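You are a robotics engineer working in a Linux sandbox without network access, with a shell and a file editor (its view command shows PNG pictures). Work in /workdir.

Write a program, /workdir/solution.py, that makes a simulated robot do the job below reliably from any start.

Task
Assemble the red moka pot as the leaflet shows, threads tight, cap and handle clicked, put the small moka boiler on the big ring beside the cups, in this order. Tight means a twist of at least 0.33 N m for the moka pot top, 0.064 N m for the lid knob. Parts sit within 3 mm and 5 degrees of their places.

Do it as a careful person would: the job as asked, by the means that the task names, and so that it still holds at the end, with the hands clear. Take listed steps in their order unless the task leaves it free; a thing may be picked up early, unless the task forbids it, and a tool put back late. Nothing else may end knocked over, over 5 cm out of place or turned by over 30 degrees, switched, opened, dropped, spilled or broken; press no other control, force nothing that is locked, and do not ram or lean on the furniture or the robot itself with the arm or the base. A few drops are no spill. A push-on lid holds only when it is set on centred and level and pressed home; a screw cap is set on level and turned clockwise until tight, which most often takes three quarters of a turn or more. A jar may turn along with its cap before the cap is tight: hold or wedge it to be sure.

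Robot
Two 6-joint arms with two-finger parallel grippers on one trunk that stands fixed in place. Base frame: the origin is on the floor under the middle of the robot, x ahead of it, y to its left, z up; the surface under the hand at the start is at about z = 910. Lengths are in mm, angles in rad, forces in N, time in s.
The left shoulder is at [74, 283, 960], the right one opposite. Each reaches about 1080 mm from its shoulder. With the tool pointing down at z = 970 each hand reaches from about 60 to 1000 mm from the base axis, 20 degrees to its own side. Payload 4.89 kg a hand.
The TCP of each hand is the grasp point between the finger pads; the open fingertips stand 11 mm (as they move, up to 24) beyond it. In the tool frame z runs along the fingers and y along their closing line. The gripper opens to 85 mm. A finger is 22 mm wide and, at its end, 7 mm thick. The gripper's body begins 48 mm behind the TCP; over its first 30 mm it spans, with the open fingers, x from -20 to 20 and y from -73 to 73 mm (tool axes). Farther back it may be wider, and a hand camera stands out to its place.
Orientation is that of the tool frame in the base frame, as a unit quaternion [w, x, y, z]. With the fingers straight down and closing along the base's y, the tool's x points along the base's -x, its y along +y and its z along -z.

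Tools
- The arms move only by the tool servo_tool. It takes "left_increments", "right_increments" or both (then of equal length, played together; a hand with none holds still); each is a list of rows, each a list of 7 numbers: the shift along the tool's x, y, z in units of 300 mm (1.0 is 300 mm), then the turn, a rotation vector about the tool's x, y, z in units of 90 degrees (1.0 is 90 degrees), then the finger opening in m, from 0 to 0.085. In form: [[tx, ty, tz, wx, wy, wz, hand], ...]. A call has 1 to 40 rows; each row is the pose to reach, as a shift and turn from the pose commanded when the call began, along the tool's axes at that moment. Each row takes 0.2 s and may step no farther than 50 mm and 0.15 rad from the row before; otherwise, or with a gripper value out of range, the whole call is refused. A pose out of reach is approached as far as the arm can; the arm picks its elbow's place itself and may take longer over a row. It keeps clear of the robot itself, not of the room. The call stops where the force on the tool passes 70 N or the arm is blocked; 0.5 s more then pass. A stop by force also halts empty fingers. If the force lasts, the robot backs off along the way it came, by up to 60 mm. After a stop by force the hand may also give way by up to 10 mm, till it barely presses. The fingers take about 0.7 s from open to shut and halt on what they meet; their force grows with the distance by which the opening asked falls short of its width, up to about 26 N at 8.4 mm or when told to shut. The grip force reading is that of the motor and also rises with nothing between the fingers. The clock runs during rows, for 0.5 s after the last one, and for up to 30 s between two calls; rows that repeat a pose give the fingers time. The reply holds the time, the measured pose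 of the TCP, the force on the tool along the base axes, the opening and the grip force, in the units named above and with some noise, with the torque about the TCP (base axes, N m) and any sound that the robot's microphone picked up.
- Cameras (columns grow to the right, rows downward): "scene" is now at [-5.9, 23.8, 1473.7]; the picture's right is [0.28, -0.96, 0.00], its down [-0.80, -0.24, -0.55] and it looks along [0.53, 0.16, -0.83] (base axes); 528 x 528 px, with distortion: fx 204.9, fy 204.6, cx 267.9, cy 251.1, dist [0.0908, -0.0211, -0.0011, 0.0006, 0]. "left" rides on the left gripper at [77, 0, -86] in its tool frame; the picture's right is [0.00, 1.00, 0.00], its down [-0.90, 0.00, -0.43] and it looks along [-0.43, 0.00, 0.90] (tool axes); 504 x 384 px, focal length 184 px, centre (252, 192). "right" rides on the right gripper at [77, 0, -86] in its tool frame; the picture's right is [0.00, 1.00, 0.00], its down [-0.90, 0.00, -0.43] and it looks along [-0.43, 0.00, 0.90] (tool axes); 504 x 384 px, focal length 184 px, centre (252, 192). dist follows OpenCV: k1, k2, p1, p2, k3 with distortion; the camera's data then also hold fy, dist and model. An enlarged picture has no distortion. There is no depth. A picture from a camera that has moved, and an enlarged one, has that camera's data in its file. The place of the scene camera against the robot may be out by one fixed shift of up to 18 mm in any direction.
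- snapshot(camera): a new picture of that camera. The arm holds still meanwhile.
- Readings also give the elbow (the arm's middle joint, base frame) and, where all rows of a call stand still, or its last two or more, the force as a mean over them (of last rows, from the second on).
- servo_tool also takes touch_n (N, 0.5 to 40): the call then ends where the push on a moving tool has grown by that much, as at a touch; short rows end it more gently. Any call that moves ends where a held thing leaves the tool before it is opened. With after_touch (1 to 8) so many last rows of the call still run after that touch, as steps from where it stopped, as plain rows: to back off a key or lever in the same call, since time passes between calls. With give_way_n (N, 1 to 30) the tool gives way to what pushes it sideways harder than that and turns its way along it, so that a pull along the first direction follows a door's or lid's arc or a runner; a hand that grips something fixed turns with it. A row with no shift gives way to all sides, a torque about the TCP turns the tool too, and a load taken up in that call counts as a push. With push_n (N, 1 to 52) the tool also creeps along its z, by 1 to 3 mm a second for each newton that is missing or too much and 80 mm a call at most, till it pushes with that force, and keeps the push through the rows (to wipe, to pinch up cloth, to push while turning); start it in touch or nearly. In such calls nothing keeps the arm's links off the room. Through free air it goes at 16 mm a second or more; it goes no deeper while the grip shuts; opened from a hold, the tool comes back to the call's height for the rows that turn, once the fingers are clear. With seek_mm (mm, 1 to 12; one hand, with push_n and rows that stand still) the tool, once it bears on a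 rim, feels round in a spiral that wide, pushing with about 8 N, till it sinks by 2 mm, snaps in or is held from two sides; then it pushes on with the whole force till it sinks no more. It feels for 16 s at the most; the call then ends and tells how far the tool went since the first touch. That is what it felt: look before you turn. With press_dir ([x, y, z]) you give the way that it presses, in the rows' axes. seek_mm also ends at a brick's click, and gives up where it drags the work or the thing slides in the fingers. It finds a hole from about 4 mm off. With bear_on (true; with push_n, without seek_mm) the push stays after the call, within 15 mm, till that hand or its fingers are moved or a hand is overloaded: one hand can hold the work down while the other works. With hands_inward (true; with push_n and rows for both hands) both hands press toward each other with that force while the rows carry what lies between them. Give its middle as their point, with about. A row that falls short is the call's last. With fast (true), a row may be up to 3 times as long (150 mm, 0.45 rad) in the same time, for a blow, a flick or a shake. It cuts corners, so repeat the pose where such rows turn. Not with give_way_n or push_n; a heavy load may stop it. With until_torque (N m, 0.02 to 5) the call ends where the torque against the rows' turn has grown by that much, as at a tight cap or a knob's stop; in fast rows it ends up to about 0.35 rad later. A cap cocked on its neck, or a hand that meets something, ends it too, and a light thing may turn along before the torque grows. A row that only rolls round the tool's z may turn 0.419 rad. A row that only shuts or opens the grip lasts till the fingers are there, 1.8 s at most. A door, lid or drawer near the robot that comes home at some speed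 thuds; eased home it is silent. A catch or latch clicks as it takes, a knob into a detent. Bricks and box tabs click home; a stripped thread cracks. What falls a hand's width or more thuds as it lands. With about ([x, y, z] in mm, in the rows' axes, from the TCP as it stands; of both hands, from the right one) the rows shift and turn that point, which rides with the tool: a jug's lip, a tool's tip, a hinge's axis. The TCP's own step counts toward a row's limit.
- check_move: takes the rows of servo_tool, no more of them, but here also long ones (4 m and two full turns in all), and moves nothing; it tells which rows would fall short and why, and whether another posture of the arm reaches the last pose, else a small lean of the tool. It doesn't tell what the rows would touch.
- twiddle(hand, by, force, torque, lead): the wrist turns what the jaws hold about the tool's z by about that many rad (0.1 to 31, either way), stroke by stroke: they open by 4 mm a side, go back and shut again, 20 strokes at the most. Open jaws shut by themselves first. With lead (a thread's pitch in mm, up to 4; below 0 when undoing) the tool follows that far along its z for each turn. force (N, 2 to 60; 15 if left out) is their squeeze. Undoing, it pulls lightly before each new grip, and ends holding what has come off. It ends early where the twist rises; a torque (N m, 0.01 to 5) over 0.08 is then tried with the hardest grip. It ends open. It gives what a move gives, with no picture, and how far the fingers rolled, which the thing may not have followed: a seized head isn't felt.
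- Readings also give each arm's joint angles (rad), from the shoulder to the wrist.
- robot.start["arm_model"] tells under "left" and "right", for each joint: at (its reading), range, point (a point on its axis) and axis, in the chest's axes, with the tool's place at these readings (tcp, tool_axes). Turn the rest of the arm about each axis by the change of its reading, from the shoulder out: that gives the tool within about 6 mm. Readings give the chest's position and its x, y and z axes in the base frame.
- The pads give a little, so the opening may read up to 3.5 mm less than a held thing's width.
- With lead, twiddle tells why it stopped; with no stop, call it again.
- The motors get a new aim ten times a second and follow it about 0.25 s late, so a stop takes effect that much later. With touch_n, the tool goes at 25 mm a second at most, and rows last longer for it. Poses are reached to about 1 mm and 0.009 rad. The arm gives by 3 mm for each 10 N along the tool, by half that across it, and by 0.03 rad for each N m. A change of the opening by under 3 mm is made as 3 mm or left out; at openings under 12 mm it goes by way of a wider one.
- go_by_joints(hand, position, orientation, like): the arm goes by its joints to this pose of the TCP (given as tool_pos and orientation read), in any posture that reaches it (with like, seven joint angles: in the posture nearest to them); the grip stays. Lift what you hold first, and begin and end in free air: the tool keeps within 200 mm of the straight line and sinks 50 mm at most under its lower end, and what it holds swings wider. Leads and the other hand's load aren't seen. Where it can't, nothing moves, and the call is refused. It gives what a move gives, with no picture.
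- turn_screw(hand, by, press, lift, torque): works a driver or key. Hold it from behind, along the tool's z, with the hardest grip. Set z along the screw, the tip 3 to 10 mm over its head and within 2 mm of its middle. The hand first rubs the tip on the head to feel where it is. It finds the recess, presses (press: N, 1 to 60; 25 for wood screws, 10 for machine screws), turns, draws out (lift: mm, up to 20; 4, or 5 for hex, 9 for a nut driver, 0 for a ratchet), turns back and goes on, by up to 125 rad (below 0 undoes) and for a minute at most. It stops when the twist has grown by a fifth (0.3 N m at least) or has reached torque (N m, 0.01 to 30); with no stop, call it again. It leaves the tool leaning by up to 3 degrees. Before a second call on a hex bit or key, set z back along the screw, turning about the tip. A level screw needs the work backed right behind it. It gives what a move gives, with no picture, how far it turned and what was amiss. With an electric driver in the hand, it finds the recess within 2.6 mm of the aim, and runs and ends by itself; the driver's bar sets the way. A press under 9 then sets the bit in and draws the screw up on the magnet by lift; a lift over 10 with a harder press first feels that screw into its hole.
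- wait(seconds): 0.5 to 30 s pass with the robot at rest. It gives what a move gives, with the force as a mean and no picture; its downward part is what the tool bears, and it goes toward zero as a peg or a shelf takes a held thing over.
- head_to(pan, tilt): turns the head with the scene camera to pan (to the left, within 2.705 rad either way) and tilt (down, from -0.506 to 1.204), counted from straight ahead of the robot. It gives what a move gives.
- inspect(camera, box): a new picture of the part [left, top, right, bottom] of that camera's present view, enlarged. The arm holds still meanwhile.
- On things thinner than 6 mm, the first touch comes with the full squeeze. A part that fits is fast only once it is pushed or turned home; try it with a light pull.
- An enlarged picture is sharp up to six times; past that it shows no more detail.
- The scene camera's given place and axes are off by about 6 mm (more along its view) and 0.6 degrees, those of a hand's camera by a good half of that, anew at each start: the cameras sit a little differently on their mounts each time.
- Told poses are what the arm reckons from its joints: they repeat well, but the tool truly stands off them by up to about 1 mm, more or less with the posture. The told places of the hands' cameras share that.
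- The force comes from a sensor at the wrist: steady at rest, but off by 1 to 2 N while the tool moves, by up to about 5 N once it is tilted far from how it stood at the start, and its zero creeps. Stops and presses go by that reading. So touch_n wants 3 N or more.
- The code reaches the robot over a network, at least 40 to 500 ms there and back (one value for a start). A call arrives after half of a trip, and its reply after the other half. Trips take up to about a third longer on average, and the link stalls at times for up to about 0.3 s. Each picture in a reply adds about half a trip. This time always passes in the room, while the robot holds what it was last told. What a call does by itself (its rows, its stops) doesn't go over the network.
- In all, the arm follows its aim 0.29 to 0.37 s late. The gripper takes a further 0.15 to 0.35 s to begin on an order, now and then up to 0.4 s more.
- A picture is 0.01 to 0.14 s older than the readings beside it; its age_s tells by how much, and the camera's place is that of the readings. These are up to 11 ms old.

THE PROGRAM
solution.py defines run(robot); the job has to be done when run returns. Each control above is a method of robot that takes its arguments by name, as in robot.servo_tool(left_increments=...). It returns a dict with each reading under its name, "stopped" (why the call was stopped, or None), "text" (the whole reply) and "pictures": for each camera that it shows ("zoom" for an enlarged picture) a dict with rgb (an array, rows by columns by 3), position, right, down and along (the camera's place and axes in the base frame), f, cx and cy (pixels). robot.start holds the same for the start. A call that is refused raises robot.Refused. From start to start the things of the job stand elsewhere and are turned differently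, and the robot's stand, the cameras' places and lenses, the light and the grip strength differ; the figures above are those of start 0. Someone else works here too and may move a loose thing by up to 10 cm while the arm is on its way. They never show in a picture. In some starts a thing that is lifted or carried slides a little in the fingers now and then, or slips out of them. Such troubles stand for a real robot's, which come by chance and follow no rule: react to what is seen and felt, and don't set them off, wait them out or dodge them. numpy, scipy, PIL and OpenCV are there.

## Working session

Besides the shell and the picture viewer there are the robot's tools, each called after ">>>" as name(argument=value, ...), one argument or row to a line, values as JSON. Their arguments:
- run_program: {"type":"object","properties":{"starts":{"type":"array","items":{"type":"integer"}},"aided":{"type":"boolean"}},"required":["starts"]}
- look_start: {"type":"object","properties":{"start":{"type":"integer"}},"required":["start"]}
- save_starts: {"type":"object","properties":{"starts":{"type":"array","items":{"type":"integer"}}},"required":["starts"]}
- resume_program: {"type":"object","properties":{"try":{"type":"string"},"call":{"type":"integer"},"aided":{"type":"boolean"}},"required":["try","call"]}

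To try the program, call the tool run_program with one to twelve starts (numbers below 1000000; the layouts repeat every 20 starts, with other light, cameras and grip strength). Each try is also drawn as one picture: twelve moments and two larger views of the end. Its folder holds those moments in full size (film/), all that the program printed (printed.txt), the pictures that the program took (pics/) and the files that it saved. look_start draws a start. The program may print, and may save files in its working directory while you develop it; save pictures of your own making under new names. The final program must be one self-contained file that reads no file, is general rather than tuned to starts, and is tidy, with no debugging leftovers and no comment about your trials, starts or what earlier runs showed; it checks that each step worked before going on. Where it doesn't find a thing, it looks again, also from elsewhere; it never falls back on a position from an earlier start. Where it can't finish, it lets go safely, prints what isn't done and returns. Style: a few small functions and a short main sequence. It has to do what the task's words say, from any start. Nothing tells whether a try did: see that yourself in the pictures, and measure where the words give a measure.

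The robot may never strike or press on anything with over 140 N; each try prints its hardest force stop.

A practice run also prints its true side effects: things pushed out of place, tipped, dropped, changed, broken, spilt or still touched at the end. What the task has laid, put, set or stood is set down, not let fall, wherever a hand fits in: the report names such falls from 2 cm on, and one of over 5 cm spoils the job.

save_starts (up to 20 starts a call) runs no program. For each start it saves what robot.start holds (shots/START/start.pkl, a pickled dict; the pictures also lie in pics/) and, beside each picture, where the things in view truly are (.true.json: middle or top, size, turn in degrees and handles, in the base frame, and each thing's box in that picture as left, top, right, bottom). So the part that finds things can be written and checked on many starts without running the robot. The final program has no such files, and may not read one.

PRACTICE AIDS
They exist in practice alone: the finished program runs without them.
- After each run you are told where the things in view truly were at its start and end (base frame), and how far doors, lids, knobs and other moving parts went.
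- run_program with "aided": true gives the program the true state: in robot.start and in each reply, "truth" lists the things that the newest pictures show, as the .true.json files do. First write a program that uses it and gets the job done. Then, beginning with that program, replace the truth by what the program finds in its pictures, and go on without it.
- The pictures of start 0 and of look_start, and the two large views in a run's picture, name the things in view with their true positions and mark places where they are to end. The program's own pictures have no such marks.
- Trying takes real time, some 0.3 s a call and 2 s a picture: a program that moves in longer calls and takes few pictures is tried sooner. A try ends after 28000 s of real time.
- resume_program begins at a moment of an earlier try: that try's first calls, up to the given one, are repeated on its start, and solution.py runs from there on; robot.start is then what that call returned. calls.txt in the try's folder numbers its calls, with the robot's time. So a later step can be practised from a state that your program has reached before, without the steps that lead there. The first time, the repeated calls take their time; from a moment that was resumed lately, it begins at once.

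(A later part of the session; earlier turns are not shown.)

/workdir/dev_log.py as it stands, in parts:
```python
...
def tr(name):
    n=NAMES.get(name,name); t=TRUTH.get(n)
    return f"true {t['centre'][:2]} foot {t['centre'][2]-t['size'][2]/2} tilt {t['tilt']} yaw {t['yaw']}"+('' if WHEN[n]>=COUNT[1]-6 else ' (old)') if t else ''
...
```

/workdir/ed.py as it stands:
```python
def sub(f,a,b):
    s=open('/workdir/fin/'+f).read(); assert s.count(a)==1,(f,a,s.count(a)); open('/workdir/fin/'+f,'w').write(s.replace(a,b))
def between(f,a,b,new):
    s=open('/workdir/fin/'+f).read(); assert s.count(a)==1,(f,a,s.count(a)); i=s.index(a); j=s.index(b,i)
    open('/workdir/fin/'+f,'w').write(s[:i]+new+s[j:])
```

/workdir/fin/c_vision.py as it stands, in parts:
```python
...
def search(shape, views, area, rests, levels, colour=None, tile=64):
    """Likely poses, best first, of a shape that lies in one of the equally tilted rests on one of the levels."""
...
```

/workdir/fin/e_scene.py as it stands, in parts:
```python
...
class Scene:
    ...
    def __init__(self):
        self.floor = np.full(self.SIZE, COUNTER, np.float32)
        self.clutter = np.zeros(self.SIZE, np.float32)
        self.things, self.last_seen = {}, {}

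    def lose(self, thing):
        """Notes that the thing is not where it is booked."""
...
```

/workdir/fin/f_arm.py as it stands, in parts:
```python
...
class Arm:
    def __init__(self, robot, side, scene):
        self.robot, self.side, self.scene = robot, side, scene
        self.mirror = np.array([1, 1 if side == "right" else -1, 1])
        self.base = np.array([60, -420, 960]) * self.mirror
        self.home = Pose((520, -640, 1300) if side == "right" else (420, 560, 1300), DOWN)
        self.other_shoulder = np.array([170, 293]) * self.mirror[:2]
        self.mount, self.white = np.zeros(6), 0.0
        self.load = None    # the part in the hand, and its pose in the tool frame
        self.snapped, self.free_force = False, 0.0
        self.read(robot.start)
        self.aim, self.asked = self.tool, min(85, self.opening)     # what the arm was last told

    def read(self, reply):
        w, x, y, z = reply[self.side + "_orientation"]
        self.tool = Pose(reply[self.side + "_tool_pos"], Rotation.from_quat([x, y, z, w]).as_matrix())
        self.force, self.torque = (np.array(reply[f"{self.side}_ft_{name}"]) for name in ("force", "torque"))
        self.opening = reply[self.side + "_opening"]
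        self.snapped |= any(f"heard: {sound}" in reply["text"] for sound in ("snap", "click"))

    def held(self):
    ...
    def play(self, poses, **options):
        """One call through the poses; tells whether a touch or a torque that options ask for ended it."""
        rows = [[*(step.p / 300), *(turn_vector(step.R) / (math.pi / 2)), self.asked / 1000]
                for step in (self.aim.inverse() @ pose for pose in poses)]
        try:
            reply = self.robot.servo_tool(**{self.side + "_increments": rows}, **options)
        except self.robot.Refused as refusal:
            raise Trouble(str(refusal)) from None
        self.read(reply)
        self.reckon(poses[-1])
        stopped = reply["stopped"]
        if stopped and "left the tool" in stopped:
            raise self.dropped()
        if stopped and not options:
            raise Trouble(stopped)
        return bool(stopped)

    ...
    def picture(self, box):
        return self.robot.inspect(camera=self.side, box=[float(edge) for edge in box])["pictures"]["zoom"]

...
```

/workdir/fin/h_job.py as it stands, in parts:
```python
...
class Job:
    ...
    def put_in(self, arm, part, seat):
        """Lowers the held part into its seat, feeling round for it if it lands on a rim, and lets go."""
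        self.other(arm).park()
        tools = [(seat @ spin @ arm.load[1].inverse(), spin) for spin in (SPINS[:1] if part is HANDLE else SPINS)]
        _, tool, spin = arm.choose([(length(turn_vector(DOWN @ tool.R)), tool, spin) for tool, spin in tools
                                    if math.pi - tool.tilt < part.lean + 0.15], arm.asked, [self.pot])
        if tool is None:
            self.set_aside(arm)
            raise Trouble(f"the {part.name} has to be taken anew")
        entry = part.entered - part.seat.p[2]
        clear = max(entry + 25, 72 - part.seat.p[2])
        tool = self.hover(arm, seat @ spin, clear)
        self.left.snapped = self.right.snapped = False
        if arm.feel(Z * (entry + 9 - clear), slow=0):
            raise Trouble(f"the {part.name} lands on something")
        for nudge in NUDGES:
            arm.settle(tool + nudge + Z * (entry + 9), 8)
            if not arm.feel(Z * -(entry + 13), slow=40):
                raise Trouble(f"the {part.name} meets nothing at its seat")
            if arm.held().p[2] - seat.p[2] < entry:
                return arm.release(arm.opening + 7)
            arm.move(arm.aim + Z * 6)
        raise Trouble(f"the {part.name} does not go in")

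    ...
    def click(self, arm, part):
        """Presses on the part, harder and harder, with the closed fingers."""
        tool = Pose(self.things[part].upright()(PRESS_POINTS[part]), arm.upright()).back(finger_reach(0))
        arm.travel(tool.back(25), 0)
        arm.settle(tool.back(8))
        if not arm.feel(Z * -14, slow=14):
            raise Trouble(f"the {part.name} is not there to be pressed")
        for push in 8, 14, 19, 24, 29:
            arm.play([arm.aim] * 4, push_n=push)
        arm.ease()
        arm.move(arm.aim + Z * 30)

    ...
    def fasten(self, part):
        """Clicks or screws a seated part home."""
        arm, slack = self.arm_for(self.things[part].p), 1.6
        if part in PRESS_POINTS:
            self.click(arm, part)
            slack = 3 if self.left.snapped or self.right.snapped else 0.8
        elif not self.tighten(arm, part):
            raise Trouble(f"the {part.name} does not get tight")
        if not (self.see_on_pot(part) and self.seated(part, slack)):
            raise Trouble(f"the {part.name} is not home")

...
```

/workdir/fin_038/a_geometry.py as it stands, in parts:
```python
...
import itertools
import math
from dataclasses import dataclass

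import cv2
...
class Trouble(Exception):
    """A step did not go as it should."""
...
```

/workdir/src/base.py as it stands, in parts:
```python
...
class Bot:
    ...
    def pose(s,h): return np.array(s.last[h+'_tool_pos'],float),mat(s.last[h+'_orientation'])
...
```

```bash
cd /workdir && python3 - <<'P'
from ed import *
sub('e_scene.py','''        self.things, self.last_seen = {}, {}
''','''        self.things, self.last_seen = {}, {}
        self.snapped = False    # whether a snap was heard since the last part was put in
''')
sub('f_arm.py','''        self.snapped, self.free_force = False, 0.0
''','''        self.free_force = 0.0
''')
sub('f_arm.py','''        self.snapped |= any(f"heard: {sound}" in reply["text"] for sound in ("snap", "click"))
''','''
    def call(self, control, **arguments):
        try:
            reply = control(**arguments)
        except self.robot.Refused as refusal:
            raise Trouble(str(refusal)) from None
        self.scene.snapped |= bool(re.search("heard:.*(snap|click)", reply["text"]))
        return reply
''')
sub('f_arm.py','''        try:
            reply = self.robot.servo_tool(**{self.side + "_increments": rows}, **options)
        except self.robot.Refused as refusal:
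            raise Trouble(str(refusal)) from None
''','''        reply = self.call(self.robot.servo_tool, **{self.side + "_increments": rows}, **options)
''')
sub('f_arm.py','''        return self.robot.inspect(camera=self.side, box=[float(edge) for edge in box])["pictures"]["zoom"]''',
'''        return self.call(self.robot.inspect, camera=self.side, box=[float(edge) for edge in box])["pictures"]["zoom"]''')
sub('a_geometry.py','import math\n','import math\nimport re\n')
sub('h_job.py','self.left.snapped = self.right.snapped = False','self.scene.snapped = False')
sub('h_job.py','slack = 3 if self.left.snapped or self.right.snapped else 0.8','slack = 3 if self.scene.snapped else 0.5')
sub('h_job.py','''        for push in 8, 14, 19, 24, 29:
            arm.play([arm.aim] * 4, push_n=push)
''','''        for push in 16, 22, 28, 34, 40:
            arm.play([arm.aim] * 4, push_n=push)
            if self.scene.snapped:
                break
''')
sub('h_job.py','''"""Presses on the part, harder and harder, with the closed fingers."""''','''"""Presses on the part with the closed fingers, harder and harder until it snaps."""''')
P
awk '/> click.* handle/{f=1} /> install lid/{f=0} f' runs/038_start4/trace.txt | cut -c1-170 | head -12; ./mk2.sh dev_log.py
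```

```text
  # > click left handle real 1154 cpu 316
480 774.9 l 4  [428.0, 24.5, 1081.3] F [0.1, 0.2, 0.2] T [-0.03, 0.03, 0.02] g 0.0 31.5 J6 0.571 stops so far: 2, the hardest at 97 N
481 776.1 l 2  [427.9, 25.3, 1064.8] F [0.2, 0.4, 0.1] T [-0.06, 0.04, 0.02] g 0.0 31.3 J6 0.571 stops so far: 2, the hardest at 97 N
482 777.9 l 7 touch_n=4 [427.8, 25.0, 1056.9] F [0.0, 0.2, 1.3] T [-0.02, 0.01, 0.03] g 0.0 32.0 J6 0.571 stops so far: 2, the hardest at 97 N | stopped in row 6 (left ha
483 779.5 l 4 push_n=8 [427.6, 25.0, 1056.7] F [-0.9, 0.9, 7.2] T [-0.05, 0.01, 0.03] g 0.0 33.6 J6 0.571 stops so far: 2, the hardest at 97 N
484 781.0 l 4 push_n=14 [427.8, 24.8, 1056.5] F [-3.7, 1.1, 14.2] T [0.0, 0.04, 0.03] g 0.0 34.1 J6 0.571 stops so far: 2, the hardest at 97 N
485 782.6 l 4 push_n=19 [427.5, 24.5, 1056.4] F [-3.0, 1.7, 18.1] T [0.04, -0.03, 0.05] g 0.0 33.8 J6 0.572 stops so far: 2, the hardest at 97 N
486 784.2 l 4 push_n=24 [427.3, 24.9, 1055.4] F [-6.2, 2.6, 22.6] T [0.0, 0.07, 0.06] g 0.0 33.8 J6 0.572 heard: snap | stops so far: 2, the hardest at 97 N
487 785.7 l 4 push_n=29 [427.4, 24.7, 1055.4] F [-6.2, 3.5, 31.2] T [0.08, 0.08, 0.05] g 0.0 34.5 J6 0.572 stops so far: 2, the hardest at 97 N
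488 787.3 l 4  [427.8, 24.7, 1055.6] F [-0.1, 0.5, 5.6] T [-0.04, -0.03, 0.03] g 0.0 34.2 J6 0.572 stops so far: 2, the hardest at 97 N
489 788.5 l 2  [427.8, 24.8, 1055.7] F [0.0, 0.3, 1.1] T [-0.04, -0.01, 0.01] g 0.0 32.1 J6 0.571 stops so far: 2, the hardest at 97 N
490 789.6 l 2  [427.9, 24.7, 1085.4] F [0.1, 0.3, -0.4] T [-0.04, 0.02, 0.01] g 0.0 32.0 J6 0.571 stops so far: 2, the hardest at 97 N
```

>>> run_program(
  starts=[9,10,11,12,13,14,15,16],
  aided=true,
)

```text
start 9: the program ran to its end; ended at 806 s after 456 calls; force stops 0; side effects: none; picture: runs/040_start9/film.png
truly, at the start (base frame, mm): small moka boiler middle [606.0, 157.0, 939.0], turned -89.0 degrees; moka pot funnel middle [669.0, 511.0, 936.0], turned -82.0 degrees; sieve insert middle [638.0, 352.0, 926.0], turned 17.0 degrees; coffee pad middle [494.0, 201.0, 916.0], turned -83.0 degrees; rubber gasket middle [495.0, 425.0, 929.0], turned -90.0 degrees; filter disc middle [495.0, 325.0, 928.0], turned -90.0 degrees; moka pot lid middle [489.0, 124.0, 922.0], turned 91.0 degrees; moka pot top middle [673.0, 26.0, 956.0], turned 169.0 degrees; splash cap middle [464.0, 59.0, 918.0], turned -99.0 degrees; moka pot handle middle [506.0, -64.0, 926.0], turned -91.0 degrees; lid knob middle [571.0, 77.0, 920.0], turned 88.0 degrees; big ring beside the cups top [845.0, -145.0, 912.0], turned -90.0 degrees; long beech board middle [540.0, 375.0, 924.0], turned -90.0 degrees; short beech board middle [558.0, -79.0, 914.0], turned -91.0 degrees
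truly, at the end (base frame, mm): small moka boiler middle [611.0, 155.0, 939.0], turned 117.0 degrees; moka pot funnel middle [610.0, 155.0, 944.0], turned 126.0 degrees; sieve insert middle [610.0, 156.0, 958.0], turned -167.0 degrees; coffee pad middle [610.0, 156.0, 959.0], turned 47.0 degrees; rubber gasket middle [609.0, 155.0, 970.0], turned 116.0 degrees; filter disc middle [609.0, 154.0, 972.0], turned 159.0 degrees; moka pot lid middle [489.0, 124.0, 922.0], turned 91.0 degrees; moka pot top middle [605.0, 154.0, 997.0], turned -178.0 degrees; splash cap middle [609.0, 154.0, 1020.0], turned -177.0 degrees; moka pot handle middle [568.0, -111.0, 926.0], turned -59.0 degrees; lid knob middle [571.0, 77.0, 920.0], turned 88.0 degrees; big ring beside the cups top [845.0, -145.0, 912.0], turned -90.0 degrees; moka pot leaflet middle [558.0, -454.0, 1043.0], turned -98.0 degrees; long beech board middle [540.0, 375.0, 924.0], turned -90.0 degrees
truly, parts that move: oven mode dial turns from 0 (shut) to 270 (open) degrees: 0 at the start, 0 to 0 on the way, 0 at the end; swing-top jar lid turns from 0 (shut) to 192 (open) degrees: 192 at the start, 192 to 192 on the way, 192 at the end; espresso maker lid turns from 0 (shut) to 108 (open) degrees: -0 at the start, -0 to -0 on the way, -0 at the end; kitchen scale tare button slides from 0 (shut) to 2 (open) mm: -0 at the start, -0 to -0 on the way, -0 at the end; top cutlery unit drawer slides from 0 (shut) to 475 (open) mm: 0 at the start, 0 to 0 on the way, 0 at the end; pantry cupboard drawer slides from 0 (shut) to 475 (open) mm: 0 at the start, 0 to 0 on the way, 0 at the end
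Trouble: the handle is not seen in the other hand
Trouble: the handle is not seen in the other hand
Trouble: the handle is not seen in the other hand
Trouble: the handle is not seen in the other hand
Trouble: the handle is not seen in the other hand
Trouble: the handle is not seen in the other hand
Not done: fitting the handle, fitting the lid, fitting the knob, standing the pot on the ring
real 1217 cpu 171

start 10: the program ran to its end; ended at 960 s after 588 calls; force stops 0; side effects: none; picture: runs/040_start10/film.png
truly, at the start (base frame, mm): small moka boiler middle [617.0, 17.0, 939.0], turned -171.0 degrees; moka pot funnel middle [582.0, 466.0, 936.0], turned 28.0 degrees; sieve insert middle [425.0, 267.0, 918.0], turned -125.0 degrees; coffee pad middle [513.0, 76.0, 922.0], turned 108.0 degrees; rubber gasket middle [526.0, 265.0, 929.0], turned -91.0 degrees; filter disc middle [525.0, 165.0, 928.0], turned -91.0 degrees; moka pot lid middle [657.0, -256.0, 926.0], turned -164.0 degrees; moka pot top middle [644.0, -121.0, 957.0], turned 155.0 degrees; splash cap middle [493.0, -26.0, 918.0], turned -39.0 degrees; moka pot handle middle [487.0, -161.0, 926.0], turned -90.0 degrees; lid knob middle [574.0, -206.0, 928.0], turned 116.0 degrees; big ring beside the cups top [845.0, -245.0, 912.0], turned -90.0 degrees; short beech board middle [540.0, -175.0, 914.0], turned -90.0 degrees; moka pot leaflet middle [543.0, -541.0, 1043.0], turned -98.0 degrees; oven mode dial middle [425.0, -280.0, 802.0], turned to 0.0 degrees (shut 0.0, open 270.0); long beech board middle [570.0, 214.0, 924.0], turned -91.0 degrees
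truly, at the end (base frame, mm): small moka boiler middle [847.0, -247.0, 941.0], turned 49.0 degrees; moka pot funnel middle [844.0, -245.0, 946.0], turned -112.0 degrees; sieve insert middle [845.0, -245.0, 960.0], turned 110.0 degrees; coffee pad middle [846.0, -246.0, 961.0], turned -2.0 degrees; rubber gasket middle [844.0, -245.0, 972.0], turned 129.0 degrees; filter disc middle [844.0, -245.0, 974.0], turned 113.0 degrees; moka pot lid middle [845.0, -245.0, 1045.0], turned -176.0 degrees; moka pot top middle [841.0, -245.0, 999.0], turned 179.0 degrees; splash cap middle [845.0, -245.0, 1022.0], turned -25.0 degrees; moka pot handle middle [792.0, -245.0, 1004.0], turned 180.0 degrees; lid knob middle [845.0, -245.0, 1058.0], turned 104.0 degrees; big ring beside the cups top [845.0, -245.0, 912.0], turned -90.0 degrees; moka pot leaflet middle [543.0, -541.0, 1043.0], turned -98.0 degrees
truly, parts that move: oven mode dial turns from 0 (shut) to 270 (open) degrees: 0 at the start, 0 to 0 on the way, 0 at the end; swing-top jar lid turns from 0 (shut) to 192 (open) degrees: 192 at the start, 192 to 192 on the way, 192 at the end; espresso maker lid turns from 0 (shut) to 108 (open) degrees: -0 at the start, -0 to -0 on the way, -0 at the end; kitchen scale tare button slides from 0 (shut) to 2 (open) mm: -0 at the start, -0 to -0 on the way, -0 at the end; pantry cupboard drawer slides from 0 (shut) to 475 (open) mm: 0 at the start, 0 to 0 on the way, 0 at the end; top cutlery unit drawer slides from 0 (shut) to 475 (open) mm: 0 at the start, 0 to 0 on the way, 0 at the end
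The moka pot is assembled and stands on the ring.
real 1456 cpu 218

start 11: the program ran to its end; ended at 1281 s after 734 calls; force stops 0; side effects: none; picture: runs/040_start11/film.png
truly, at the start (base frame, mm): small moka boiler middle [529.0, 50.0, 939.0], turned -34.0 degrees; moka pot funnel middle [440.0, 430.0, 936.0], turned -102.0 degrees; sieve insert middle [597.0, 432.0, 918.0], turned -180.0 degrees; coffee pad middle [622.0, 153.0, 916.0], turned 15.0 degrees; rubber gasket middle [431.0, 304.0, 929.0], turned -90.0 degrees; filter disc middle [432.0, 204.0, 928.0], turned -90.0 degrees; moka pot lid middle [502.0, -258.0, 930.0], turned -12.0 degrees; moka pot top middle [582.0, -88.0, 957.0], turned -174.0 degrees; splash cap middle [382.0, -85.0, 918.0], turned 104.0 degrees; moka pot handle middle [437.0, -161.0, 926.0], turned -90.0 degrees; lid knob middle [369.0, -176.0, 920.0], turned 124.0 degrees; big ring beside the cups top [795.0, -245.0, 912.0], turned -90.0 degrees; short beech board middle [490.0, -175.0, 914.0], turned -90.0 degrees; long beech board middle [476.0, 255.0, 924.0], turned -90.0 degrees; moka pot leaflet middle [514.0, -539.0, 1043.0], turned -98.0 degrees; espresso cup middle [695.0, 30.0, 938.0], turned 150.0 degrees
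truly, at the end (base frame, mm): small moka boiler middle [796.0, -244.0, 941.0], turned 125.0 degrees; moka pot funnel middle [794.0, -245.0, 946.0], turned 86.0 degrees; sieve insert middle [794.0, -245.0, 960.0], turned -55.0 degrees; coffee pad middle [794.0, -246.0, 961.0], turned -167.0 degrees; rubber gasket middle [794.0, -245.0, 972.0], turned 71.0 degrees; filter disc middle [795.0, -245.0, 974.0], turned 125.0 degrees; moka pot lid middle [794.0, -246.0, 1045.0], turned -122.0 degrees; moka pot top middle [791.0, -243.0, 999.0], turned 135.0 degrees; splash cap middle [794.0, -246.0, 1022.0], turned 40.0 degrees; moka pot handle middle [757.0, -208.0, 1004.0], turned 134.0 degrees; lid knob middle [794.0, -246.0, 1058.0], turned 75.0 degrees; big ring beside the cups top [795.0, -245.0, 912.0], turned -90.0 degrees; swing-top jar lid middle [1022.0, -246.0, 1019.0], turned to 192.0 degrees (shut 0.0, open 192.0); espresso cup middle [800.0, 20.0, 938.0], turned 110.0 degrees; espresso cup middle [695.0, 30.0, 938.0], turned 150.0 degrees; sugar bowl lid middle [935.0, 95.0, 986.0], turned -90.0 degrees
truly, parts that move: oven mode dial turns from 0 (shut) to 270 (open) degrees: 0 at the start, 0 to 0 on the way, 0 at the end; swing-top jar lid turns from 0 (shut) to 192 (open) degrees: 192 at the start, 192 to 192 on the way, 192 at the end; espresso maker lid turns from 0 (shut) to 108 (open) degrees: -0 at the start, -0 to -0 on the way, -0 at the end; rear left ring knob turns from 0 (shut) to 285 (open) degrees: 0 at the start, 0 to 0 on the way, 0 at the end; kitchen scale tare button slides from 0 (shut) to 2 (open) mm: -0 at the start, -0 to -0 on the way, -0 at the end; pantry cupboard drawer slides from 0 (shut) to 475 (open) mm: 0 at the start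, 0 to 0 on the way, 0 at the end; top cutlery unit drawer slides from 0 (shut) to 475 (open) mm: 0 at the start, 0 to 0 on the way, 0 at the end
Trouble: the handle is not seen in the other hand
Trouble: the handle is not seen in the other hand
Trouble: stopped in row 3 (left hand): the arm was blocked (forearm on something outside); the commanded pose is now the measured one
Trouble: the handle has to be taken anew
Trouble: the pot is not where it was seen
Trouble: the pot is not to be seen
abort too many surveys
real 1786 cpu 323

start 12: the program ran to its end; ended at 927 s after 602 calls; force stops 0; side effects: none; picture: runs/040_start12/film.png
truly, at the start (base frame, mm): small moka boiler middle [486.0, 51.0, 939.0], turned 29.0 degrees; moka pot funnel middle [504.0, 486.0, 936.0], turned -43.0 degrees; sieve insert middle [526.0, 330.0, 926.0], turned -123.0 degrees; coffee pad middle [595.0, 248.0, 922.0], turned 76.0 degrees; rubber gasket middle [458.0, 333.0, 929.0], turned -99.0 degrees; filter disc middle [441.0, 235.0, 928.0], turned -99.0 degrees; moka pot lid middle [546.0, -195.0, 930.0], turned -23.0 degrees; moka pot top middle [548.0, -76.0, 958.0], turned -85.0 degrees; splash cap middle [569.0, 86.0, 918.0], turned 16.0 degrees; moka pot handle middle [437.0, -161.0, 926.0], turned -90.0 degrees; lid knob middle [622.0, -260.0, 920.0], turned -60.0 degrees; big ring beside the cups top [795.0, -245.0, 912.0], turned -90.0 degrees; long beech board middle [494.0, 277.0, 924.0], turned -99.0 degrees; saucer middle [730.0, 210.0, 918.0], turned -90.0 degrees; espresso cup middle [695.0, 30.0, 938.0], turned 150.0 degrees; short beech board middle [490.0, -175.0, 914.0], turned -90.0 degrees
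truly, at the end (base frame, mm): small moka boiler middle [799.0, -246.0, 941.0], turned 69.0 degrees; moka pot funnel middle [797.0, -246.0, 946.0], turned -4.0 degrees; sieve insert middle [798.0, -246.0, 960.0], turned -111.0 degrees; coffee pad middle [798.0, -246.0, 961.0], turned 96.0 degrees; rubber gasket middle [798.0, -246.0, 972.0], turned -60.0 degrees; filter disc middle [797.0, -246.0, 974.0], turned -16.0 degrees; moka pot lid middle [796.0, -245.0, 1045.0], turned -93.0 degrees; moka pot top middle [793.0, -245.0, 999.0], turned -180.0 degrees; splash cap middle [797.0, -245.0, 1022.0], turned -179.0 degrees; moka pot handle middle [745.0, -245.0, 1004.0], turned -180.0 degrees; lid knob middle [796.0, -245.0, 1058.0], turned -55.0 degrees; big ring beside the cups top [795.0, -245.0, 912.0], turned -90.0 degrees; moka pot leaflet middle [506.0, -577.0, 1043.0], turned -100.0 degrees
truly, parts that move: oven mode dial turns from 0 (shut) to 270 (open) degrees: 0 at the start, 0 to 0 on the way, 0 at the end; swing-top jar lid turns from 0 (shut) to 192 (open) degrees: 192 at the start, 192 to 192 on the way, 192 at the end; espresso maker lid turns from 0 (shut) to 108 (open) degrees: -0 at the start, -0 to -0 on the way, -0 at the end; rear left ring knob turns from 0 (shut) to 285 (open) degrees: 0 at the start, 0 to 0 on the way, 0 at the end; kitchen scale tare button slides from 0 (shut) to 2 (open) mm: -0 at the start, -0 to -0 on the way, -0 at the end; top cutlery unit drawer slides from 0 (shut) to 475 (open) mm: 0 at the start, 0 to 0 on the way, 0 at the end; pantry cupboard drawer slides from 0 (shut) to 475 (open) mm: 0 at the start, 0 to 0 on the way, 0 at the end
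The moka pot is assembled and stands on the ring.
real 1453 cpu 219

start 13: the program ran to its end; ended at 1025 s after 652 calls; force stops 0; side effects: pot lid on the floor; picture: runs/040_start13/film.png
truly, at the start (base frame, mm): small moka boiler middle [614.0, 118.0, 939.0], turned -31.0 degrees; moka pot funnel middle [693.0, 559.0, 936.0], turned 6.0 degrees; sieve insert middle [551.0, 249.0, 924.0], turned 154.0 degrees; coffee pad middle [633.0, 212.0, 916.0], turned -62.0 degrees; rubber gasket middle [543.0, 439.0, 929.0], turned -90.0 degrees; filter disc middle [542.0, 339.0, 928.0], turned -90.0 degrees; moka pot lid middle [488.0, -139.0, 928.0], turned 107.0 degrees; moka pot top middle [698.0, 5.0, 957.0], turned 80.0 degrees; splash cap middle [525.0, 112.0, 918.0], turned -109.0 degrees; moka pot handle middle [540.0, -62.0, 926.0], turned -88.0 degrees; lid knob middle [529.0, 155.0, 920.0], turned 87.0 degrees; big ring beside the cups top [895.0, -145.0, 912.0], turned -90.0 degrees; short beech board middle [593.0, -74.0, 914.0], turned -88.0 degrees; long beech board middle [587.0, 389.0, 924.0], turned -90.0 degrees; oven mode dial middle [475.0, -180.0, 802.0], turned to 0.0 degrees (shut 0.0, open 270.0); moka pot leaflet middle [598.0, -461.0, 1043.0], turned -98.0 degrees
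truly, at the end (base frame, mm): small moka boiler middle [656.0, 61.0, 942.0], turned -88.0 degrees; moka pot funnel middle [651.0, 60.0, 945.0], turned -88.0 degrees; sieve insert middle [636.0, 59.0, 943.0], turned 92.0 degrees; coffee pad middle [635.0, 59.0, 942.0], turned -88.0 degrees; rubber gasket middle [624.0, 59.0, 944.0], turned 80.0 degrees; filter disc middle [622.0, 59.0, 943.0], turned 84.0 degrees; moka pot lid middle [175.0, -48.0, 69.0], turned -162.0 degrees; moka pot top middle [598.0, 62.0, 943.0], turned 92.0 degrees; splash cap middle [573.0, 57.0, 944.0], turned -88.0 degrees; moka pot handle middle [591.0, 108.0, 928.0], turned 92.0 degrees; lid knob middle [176.0, -38.0, 60.0], turned -47.0 degrees; big ring beside the cups top [895.0, -145.0, 912.0], turned -90.0 degrees; espresso cup middle [795.0, 130.0, 938.0], turned 150.0 degrees; espresso cup middle [900.0, 120.0, 938.0], turned 110.0 degrees; short beech board middle [593.0, -74.0, 914.0], turned -88.0 degrees; teaspoon middle [880.0, 225.0, 917.0], turned 5.0 degrees
truly, parts that move: oven mode dial turns from 0 (shut) to 270 (open) degrees: 0 at the start, 0 to 0 on the way, 0 at the end; swing-top jar lid turns from 0 (shut) to 192 (open) degrees: 192 at the start, 192 to 192 on the way, 192 at the end; espresso maker lid turns from 0 (shut) to 108 (open) degrees: -0 at the start, -0 to -0 on the way, -0 at the end; kitchen scale tare button slides from 0 (shut) to 2 (open) mm: -0 at the start, -0 to -0 on the way, -0 at the end; top cutlery unit drawer slides from 0 (shut) to 475 (open) mm: 0 at the start, 0 to 0 on the way, 0 at the end; pantry cupboard drawer slides from 0 (shut) to 475 (open) mm: 0 at the start, 0 to 0 on the way, 0 at the end; oven temperature dial turns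 from 0 (shut) to 260 (open) degrees: 0 at the start, 0 to 0 on the way, 0 at the end
slip pot [769.  17. 953.] REAL
Trouble: the thing has slipped out of the fingers
Trouble: the pot is not to be seen
abort too many surveys
real 1661 cpu 334

start 14: the program ran to its end; ended at 261 s after 107 calls; force stops 0; side effects: none; picture: runs/040_start14/film.png
truly, at the start (base frame, mm): small moka boiler middle [661.0, -44.0, 939.0], turned -133.0 degrees; moka pot funnel middle [725.0, 257.0, 936.0], turned 125.0 degrees; sieve insert middle [638.0, 376.0, 918.0], turned -163.0 degrees; coffee pad middle [616.0, -180.0, 924.0], turned -96.0 degrees; rubber gasket middle [543.0, 220.0, 929.0], turned -93.0 degrees; filter disc middle [538.0, 120.0, 928.0], turned -93.0 degrees; moka pot lid middle [690.0, -327.0, 930.0], turned -35.0 degrees; moka pot top middle [537.0, -81.0, 950.0], turned -37.0 degrees; splash cap middle [533.0, -188.0, 926.0], turned -55.0 degrees; moka pot handle middle [550.0, -262.0, 926.0], turned -91.0 degrees; lid knob middle [564.0, -381.0, 928.0], turned -169.0 degrees; big ring beside the cups top [895.0, -345.0, 912.0], turned -90.0 degrees; long beech board middle [585.0, 167.0, 924.0], turned -93.0 degrees; short beech board middle [602.0, -277.0, 914.0], turned -91.0 degrees; oven mode dial middle [475.0, -380.0, 802.0], turned to 0.0 degrees (shut 0.0, open 270.0); saucer middle [830.0, 110.0, 918.0], turned -90.0 degrees
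truly, at the end (base frame, mm): small moka boiler middle [661.0, -44.0, 939.0], turned -133.0 degrees; moka pot funnel middle [725.0, 257.0, 936.0], turned 125.0 degrees; sieve insert middle [638.0, 376.0, 918.0], turned -163.0 degrees; coffee pad middle [616.0, -180.0, 924.0], turned -96.0 degrees; rubber gasket middle [543.0, 220.0, 929.0], turned -93.0 degrees; filter disc middle [538.0, 120.0, 928.0], turned -93.0 degrees; moka pot lid middle [690.0, -327.0, 930.0], turned -35.0 degrees; moka pot top middle [537.0, -81.0, 950.0], turned -37.0 degrees; splash cap middle [533.0, -188.0, 926.0], turned -55.0 degrees; moka pot handle middle [550.0, -262.0, 926.0], turned -91.0 degrees; lid knob middle [564.0, -381.0, 928.0], turned -169.0 degrees; big ring beside the cups top [895.0, -345.0, 912.0], turned -90.0 degrees; moka pot leaflet middle [602.0, -636.0, 1043.0], turned -99.0 degrees; short beech board middle [602.0, -277.0, 914.0], turned -91.0 degrees
truly, parts that move: oven mode dial turns from 0 (shut) to 270 (open) degrees: 0 at the start, 0 to 0 on the way, 0 at the end; top cutlery unit drawer slides from 0 (shut) to 475 (open) mm: 0 at the start, 0 to 0 on the way, 0 at the end; swing-top jar lid turns from 0 (shut) to 192 (open) degrees: 192 at the start, 192 to 192 on the way, 192 at the end; kitchen scale tare button slides from 0 (shut) to 2 (open) mm: -0 at the start, -0 to -0 on the way, -0 at the end; pantry cupboard drawer slides from 0 (shut) to 475 (open) mm: 0 at the start, 0 to 0 on the way, 0 at the end
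Trouble: the big ring beside the cups is not to be seen
Trouble: the big ring beside the cups is not to be seen
abort too many surveys
real 825 cpu 263

start 15: the program ran to its end; ended at 1052 s after 653 calls; force stops 0; side effects: none; picture: runs/040_start15/film.png
truly, at the start (base frame, mm): small moka boiler middle [526.0, -82.0, 939.0], turned -79.0 degrees; moka pot funnel middle [559.0, 177.0, 936.0], turned -151.0 degrees; sieve insert middle [456.0, 295.0, 926.0], turned 84.0 degrees; coffee pad middle [325.0, 168.0, 921.0], turned -76.0 degrees; rubber gasket middle [390.0, 225.0, 929.0], turned -91.0 degrees; filter disc middle [388.0, 125.0, 928.0], turned -91.0 degrees; moka pot lid middle [400.0, -73.0, 922.0], turned 121.0 degrees; moka pot top middle [544.0, -296.0, 955.0], turned 92.0 degrees; splash cap middle [392.0, -201.0, 926.0], turned 50.0 degrees; moka pot handle middle [369.0, -260.0, 926.0], turned -87.0 degrees; lid knob middle [470.0, -263.0, 928.0], turned 98.0 degrees; big ring beside the cups top [745.0, -345.0, 912.0], turned -90.0 degrees; short beech board middle [422.0, -272.0, 914.0], turned -87.0 degrees; moka pot leaflet middle [455.0, -626.0, 1043.0], turned -100.0 degrees; long beech board middle [434.0, 174.0, 924.0], turned -91.0 degrees; espresso cup middle [645.0, -70.0, 938.0], turned 150.0 degrees
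truly, at the end (base frame, mm): small moka boiler middle [748.0, -344.0, 941.0], turned 141.0 degrees; moka pot funnel middle [746.0, -345.0, 946.0], turned 73.0 degrees; sieve insert middle [746.0, -345.0, 960.0], turned 28.0 degrees; coffee pad middle [747.0, -345.0, 961.0], turned 164.0 degrees; rubber gasket middle [746.0, -346.0, 972.0], turned 127.0 degrees; filter disc middle [746.0, -346.0, 974.0], turned -154.0 degrees; moka pot lid middle [746.0, -346.0, 1045.0], turned 140.0 degrees; moka pot top middle [742.0, -346.0, 999.0], turned -180.0 degrees; splash cap middle [746.0, -346.0, 1022.0], turned -32.0 degrees; moka pot handle middle [694.0, -346.0, 1004.0], turned -180.0 degrees; lid knob middle [746.0, -346.0, 1058.0], turned 117.0 degrees; big ring beside the cups top [745.0, -345.0, 912.0], turned -90.0 degrees; moka pot leaflet middle [455.0, -626.0, 1043.0], turned -100.0 degrees; espresso maker lid middle [910.0, -628.0, 1080.0], turned to -0.0 degrees (shut 0.0, open 108.0)
truly, parts that move: swing-top jar lid turns from 0 (shut) to 192 (open) degrees: 192 at the start, 192 to 192 on the way, 192 at the end; front left ring knob turns from 0 (shut) to 285 (open) degrees: 0 at the start, 0 to 0 on the way, 0 at the end; rear left ring knob turns from 0 (shut) to 285 (open) degrees: 0 at the start, 0 to 0 on the way, 0 at the end; espresso maker lid turns from 0 (shut) to 108 (open) degrees: -0 at the start, -0 to -0 on the way, -0 at the end; kitchen scale tare button slides from 0 (shut) to 2 (open) mm: -0 at the start, -0 to -0 on the way, -0 at the end; top cutlery unit drawer slides from 0 (shut) to 475 (open) mm: 0 at the start, 0 to 0 on the way, 0 at the end; pantry cupboard drawer slides from 0 (shut) to 475 (open) mm: 0 at the start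, 0 to 0 on the way, 0 at the end; oven mode dial turns from 0 (shut) to 270 (open) degrees: 0 at the start, 0 to 0 on the way, 0 at the end
Trouble: stopped in row 4 (left hand): the arm was blocked (forearm on something outside); the commanded pose is now the measured one
Trouble: the handle has turned in the fingers
Trouble: the handle is not seen in the other hand
Trouble: the handle has to be taken anew
The moka pot is assembled and stands on the ring.
real 1591 cpu 217

start 16: the program ran to its end; ended at 1088 s after 692 calls; force stops 0; side effects: none; picture: runs/040_start16/film.png
truly, at the start (base frame, mm): small moka boiler middle [438.0, -10.0, 939.0], turned -90.0 degrees; moka pot funnel middle [469.0, 408.0, 936.0], turned 178.0 degrees; sieve insert middle [426.0, 68.0, 918.0], turned -102.0 degrees; coffee pad middle [327.0, 55.0, 916.0], turned 140.0 degrees; rubber gasket middle [349.0, 283.0, 929.0], turned -85.0 degrees; filter disc middle [358.0, 183.0, 928.0], turned -85.0 degrees; moka pot lid middle [434.0, -288.0, 930.0], turned -107.0 degrees; moka pot top middle [422.0, -107.0, 958.0], turned -112.0 degrees; splash cap middle [300.0, -36.0, 918.0], turned -34.0 degrees; moka pot handle middle [362.0, -217.0, 926.0], turned -85.0 degrees; lid knob middle [445.0, -212.0, 928.0], turned -156.0 degrees; big ring beside the cups top [695.0, -295.0, 912.0], turned -90.0 degrees; saucer middle [630.0, 160.0, 918.0], turned -90.0 degrees; long beech board middle [399.0, 237.0, 924.0], turned -85.0 degrees; saucer middle [650.0, 300.0, 918.0], turned -90.0 degrees; espresso cup middle [595.0, -20.0, 938.0], turned 150.0 degrees
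truly, at the end (base frame, mm): small moka boiler middle [693.0, -296.0, 941.0], turned -80.0 degrees; moka pot funnel middle [695.0, -295.0, 946.0], turned -24.0 degrees; sieve insert middle [695.0, -296.0, 960.0], turned -19.0 degrees; coffee pad middle [695.0, -296.0, 961.0], turned 105.0 degrees; rubber gasket middle [695.0, -295.0, 972.0], turned -76.0 degrees; filter disc middle [694.0, -295.0, 974.0], turned -47.0 degrees; moka pot lid middle [695.0, -295.0, 1045.0], turned -176.0 degrees; moka pot top middle [692.0, -293.0, 999.0], turned 150.0 degrees; moka pot handle middle [650.0, -269.0, 1004.0], turned 149.0 degrees; lid knob middle [695.0, -295.0, 1058.0], turned 4.0 degrees; big ring beside the cups top [695.0, -295.0, 912.0], turned -90.0 degrees; moka pot leaflet middle [406.0, -610.0, 1043.0], turned -96.0 degrees; espresso maker lid middle [860.0, -578.0, 1080.0], turned to -0.0 degrees (shut 0.0, open 108.0); kitchen scale tare button middle [614.0, 435.0, 929.0], slid to -0.0 (shut 0.0, open 2.0); espresso maker top middle [860.0, -579.0, 1024.0], turned -94.0 degrees
truly, parts that move: kitchen scale tare button slides from 0 (shut) to 2 (open) mm: -0 at the start, -0 to -0 on the way, -0 at the end; espresso maker lid turns from 0 (shut) to 108 (open) degrees: -0 at the start, -0 to -0 on the way, -0 at the end; front left ring knob turns from 0 (shut) to 285 (open) degrees: 0 at the start, 0 to 0 on the way, 0 at the end; swing-top jar lid turns from 0 (shut) to 192 (open) degrees: 192 at the start, 192 to 192 on the way, 192 at the end; rear left ring knob turns from 0 (shut) to 285 (open) degrees: 0 at the start, 0 to 0 on the way, 0 at the end; timer dial turns from 0 (shut) to 300 (open) degrees: 0 at the start, 0 to 0 on the way, 0 at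 the end; pantry cupboard drawer slides from 0 (shut) to 475 (open) mm: 0 at the start, 0 to 0 on the way, 0 at the end; top cutlery unit drawer slides from 0 (shut) to 475 (open) mm: 0 at the start, 0 to 0 on the way, 0 at the end
Trouble: the thing has slipped out of the fingers
Trouble: the funnel is not where it was seen
Trouble: the handle does not go in
Trouble: the fingers do not close on the thing as they should
Trouble: the knob is not where it was seen
The moka pot is assembled and stands on the ring.
real 1607 cpu 265
```

```bash
cd /workdir; cat > tr.sh <<'P'
#!/bin/bash
# tr.sh RUN FROM TO : a part of the trace
awk -v a="$2" -v b="$3" '$0~a{f=1} f&&$0~b&&!($0~a){exit} f' runs/$1/trace.txt | sed 's/stopped in row/STOP/; s/the force on the tool changed by as much as was asked.*//; s/the commanded pose.*//; s/stops so far: [0-9]*, the hardest at [0-9]* N//' | cut -c1-${W:-190}
P
chmod +x tr.sh; ./tr.sh 040_start9 "> install handle" "Trouble" | tail -42; grep -h "hand_over handle" runs/040*/trace.txt runs/038*/trace.txt | cut -c1-170
```

```text
  # > install handle real 1069 cpu 162
  # > measure_seat handle left real 1069 cpu 162
359 632.5 l 2  [645.9, 233.1, 1104.0] F [0.8, 0.0, 0.5] T [0.01, 0.09, 0.0] g 0.0 19.3 J6 0.091 
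360 inspect left 91
361 635.1 l 6  [645.2, 78.2, 1103.9] F [0.8, -0.2, 0.2] T [0.05, 0.11, 0.0] g 0.0 19.1 J6 0.332 
362 inspect left 92
  # fit_anyhow pot 0.46 at [609.5 154.5 910.4] d [ 0.2 -0.   0.3] rot [ 0. -0. -0.] tilt 0.0 yaw 178 true [611.0, 155.0] foot 910.0 tilt 0 yaw 117.0
  # fit_anyhow pot 0.48 at [609.3 154.5 910.4] d [-0.3 -0.  -0. ] rot [-0.   0.1 -1.8] tilt 0.1 yaw -178 true [611.0, 155.0] foot 910.0 tilt 0 yaw 117.0
  # measure_seat top 0.53 at [609.5 154.4 957.4] d [ 0.2 -0.1  0. ] rot [-0.   0.   0.1] tilt 0.0 yaw -178 true [605.0, 154.0] foot 956.5 tilt 0 yaw -178.0
  # > take handle  right  real 1075 cpu 164
363 641.7 l 18  [420.4, 560.6, 1300.4] F [0.5, 0.5, 0.4] T [-0.05, 0.04, 0.0] g 0.0 18.8 J6 -0.724 
364 647.1 r 22  [559.8, -130.7, 1014.5] F [-0.3, -0.1, 0.5] T [0.02, -0.02, 0.01] g 25.2 0.1 J6 0.319 
365 inspect right 93
366 649.8 r 6  [558.7, 35.2, 1031.9] F [0.3, -0.2, 0.2] T [0.03, 0.03, 0.0] g 25.6 0.1 J6 0.567 
367 inspect right 94
  # fit_anyhow handle 0.58 at [519.9 -53.5 925.6] d [ 0.2 -0.4 -0. ] rot [1.9 0.9 0.8] tilt 90.4 yaw -90 true [506.0, -64.0] foot 896.5 tilt 90 yaw -91.0
368 652.9 r 7  [490.0, -75.3, 993.6] F [0.1, -0.2, 0.2] T [0.02, 0.03, 0.01] g 25.2 0.0 J6 0.426 
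369 inspect right 95
  # locate handle 0.55 at [519.9 -53.5 925.5] d [ 0.   0.  -0.1] rot [-0.4 -0.3  0.1] tilt 90.1 yaw -90 true [506.0, -64.0] foot 896.5 tilt 90 yaw -91.0
370 654.8 r 2  [490.1, -75.1, 985.7] F [-0.2, 0.2, 0.1] T [-0.03, -0.03, 0.01] g 25.2 0.0 J6 0.429 
371 657.2 r 7 touch_n=4 [490.2, -75.2, 951.8] F [0.0, 0.1, 0.5] T [-0.01, -0.01, 0.01] g 25.2 0.0 J6 0.429 
372 659.2 r 5 touch_n=4 [489.4, -75.2, 944.0] F [0.2, 0.2, 0.5] T [-0.02, 0.03, 0.02] g 25.2 0.0 J6 0.429 
373 660.7 r 1  [489.2, -74.2, 944.2] F [0.1, -0.3, 0.8] T [0.02, -0.02, -0.01] g 12.4 21.5 J6 0.433 
374 662.6 r 4  [489.9, -74.6, 958.6] F [0.1, 0.0, 0.0] T [-0.01, 0.03, -0.02] g 12.4 21.1 J6 0.431 
375 inspect right 96
  # check_hold handle 0.55 at [519.3 -53.9 941.1] d [ 1.3 -0.5 -1.3] rot [-0.5 -0.7 -1.1] tilt 89.5 yaw -89 true [506.0, -65.0] foot 911.5 tilt 90 yaw -90.0
  # check_hold handle 0.65 at [537.2 -55.3 926.7] d [-16.6  -1.9  13. ] rot [-0.2  6.2 -1.3] tilt 96.5 yaw -89 true [506.0, -65.0] foot 911.5 tilt 90 yaw -90.0
  # > hand_over right real 1094 cpu 165
376 664.9 r 2  [489.6, -74.8, 994.4] F [0.5, 0.4, 0.1] T [-0.05, 0.07, -0.02] g 12.4 21.2 J6 0.431 
377 668.6 r 14  [529.8, -0.2, 1039.2] F [-2.1, -0.2, -0.8] T [-0.01, -0.22, -0.25] g 12.4 21.1 J6 -1.25 
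378 inspect right 97
  # check_hold handle 0.68 at [ 509.2   55.7 1051.7] d [-0.8  1.3 -0.8] rot [-1.5 -0.8  0.2] tilt 50.2 yaw 2 true [519.0, 24.0] foot 1008.5 tilt 45 yaw 0.0
  # check_hold handle 0.68 at [ 509.3   56.5 1051.9] d [-1.5  1.2 -0.3] rot [-1.8 -1.3  0.2] tilt 49.7 yaw 2 true [519.0, 24.0] foot 1008.5 tilt 45 yaw 0.0
379 673.0 l 14  [512.4, 176.3, 1152.3] F [0.4, 0.5, 4.0] T [0.42, 0.02, -0.09] g 30.0 0.1 J6 -0.216 
380 674.6 l 3  [564.4, 112.8, 1136.5] F [0.0, 0.0, 3.6] T [0.41, -0.01, -0.06] g 30.0 0.0 J6 0.009 
381 inspect left 98
382 676.6 l 3  [523.2, 156.2, 1082.5] F [-0.1, 0.4, 3.7] T [0.38, -0.03, -0.02] g 30.0 0.1 J6 -0.141 
383 inspect left 99
384 678.7 l 3  [514.5, 103.3, 1091.2] F [-0.1, 0.2, 3.5] T [0.39, -0.03, -0.03] g 30.0 0.1 J6 0.04 
385 inspect left 100
  # hand_over handle 0.10 at [ 508.5   54.8 1046.9] d [-0.8 -1.  -4.8] rot [-2.  -1.6 -0.4] tilt 52.3 yaw 2 true [519.0, 24.0] foot 1008.5 tilt 45 yaw 0.0
  # hand_over handle 0.47 at [ 518.5  -86.9 1047.8] d [ 0.4 -0.7 -1.1] rot [-2.1 -0.2  0.3] tilt 46.7 yaw 1 true [529.0, -96.0] foot 1009.5 tilt 47 yaw 0.0
  # hand_over handle 0.06 at [ 433.1  -48.6 1046.9] d [ 0.9 -0.6 -3. ] rot [-7.   3.3  1.9] tilt 51.3 yaw 2 true [442.0, -49.0] foot 997.5 tilt 90 yaw -1.0
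  # hand_over handle 0.12 at [ 428.7  -39.5 1038.9] d [-0.5  3.2  3.1] rot [-0.8  0.1 -1.9] tilt 81.2 yaw -3 true [441.0, -49.0] foot 997.5 tilt 90 yaw 0.0
  # hand_over handle 0.38 at [ 396.1   17.8 1049.6] d [0.5 6.8 0. ] rot [ 3.4  0.9 -0. ] tilt 47.2 yaw 1 true [407.0, 8.0] foot 1010.5 tilt 46 yaw 1.0
  # hand_over handle 0.35 at [ 387.9  -46.9 1047. ] d [ 1.  -1.6 -2.3] rot [13.3 -0.2  2.9] tilt 48.5 yaw 1 true [398.0, -56.0] foot 1007.5 tilt 45 yaw 0.0
  # hand_over handle 0.48 at [ 582.   -14.8 1051.3] d [ 0.8 -9.2 -3. ] rot [12.1 -0.5 -2.1] tilt 45.1 yaw 0 true [592.0, -25.0] foot 1011.5 tilt 45 yaw 0.0
  # hand_over handle 0.08 at [ 562.5   69.9 1041.2] d [-1.8 -1.   2.1] rot [-2.   1.9  3.2] tilt 95.5 yaw 4 true [577.0, 36.0] foot 1001.5 tilt 123 yaw -1.0
  # hand_over handle 0.38 at [ 428.8   14.6 1049.2] d [ 1.1 -4.3  0.3] rot [-3.9 -0.   1.6] tilt 45.1 yaw 1 true [439.0, 5.0] foot 1010.5 tilt 45 yaw 0.0
  # hand_over handle 0.40 at [ 343.8 -108.7 1049.2] d [ 0.6 -0.7 -0.5] rot [-3.4 -0.5 -3. ] tilt 44.9 yaw -0 true [355.0, -119.0] foot 1009.5 tilt 45 yaw 0.0
  # hand_over handle 0.10 at [ 508.5   54.8 1046.9] d [-0.8 -1.  -4.8] rot [-2.  -1.6 -0.4] tilt 52.3 yaw 2 true [519.0, 24.0] foot 1008.5 tilt 45 yaw 0.0
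  # hand_over handle 0.08 at [ 510.1   56.6 1047.5] d [-0.5  2.  -3.2] rot [-1.7  0.7 -3.6] tilt 52.4 yaw -2 true [520.0, 24.0] foot 1007.5 tilt 45 yaw 0.0
  # hand_over handle 0.10 at [ 510.6   56.8 1046.7] d [ 0.4  1.1 -3.6] rot [-2.2 -0.4 -1.3] tilt 53.2 yaw 0 true [520.0, 24.0] foot 1007.5 tilt 45 yaw 0.0
  # hand_over handle 0.10 at [ 511.6   56.4 1045.1] d [ 1.4 -0.2 -5.7] rot [-2.3  0.3 -1.3] tilt 55.8 yaw -0 true [520.0, 26.0] foot 1008.5 tilt 46 yaw 0.0
  # hand_over handle 0.11 at [ 505.6   57.5 1046.2] d [-4.8  3.  -3.9] rot [-1.8 -4.   4.8] tilt 55.1 yaw 6 true [520.0, 25.0] foot 1007.5 tilt 46 yaw 0.0
  # hand_over handle 0.10 at [ 504.6   57.9 1046.2] d [-4.8  1.7 -4.1] rot [-1.9 -2.4  1.9] tilt 54.2 yaw 3 true [520.0, 26.0] foot 1008.5 tilt 46 yaw 0.0
  # hand_over handle 0.37 at [ 339.4   61.  1048.5] d [-0.9  1.5 -0.9] rot [ 1.   0.9 -0.8] tilt 45.3 yaw 0 true [351.0, 51.0] foot 1009.5 tilt 45 yaw 0.0
  # hand_over handle 0.38 at [ 404.9 -124.6 1047.7] d [ 1.7  4.5 -1.1] rot [ 2.7 -3.6  0.9] tilt 46.6 yaw 3 true [415.0, -133.0] foot 1009.5 tilt 45 yaw 0.0
```

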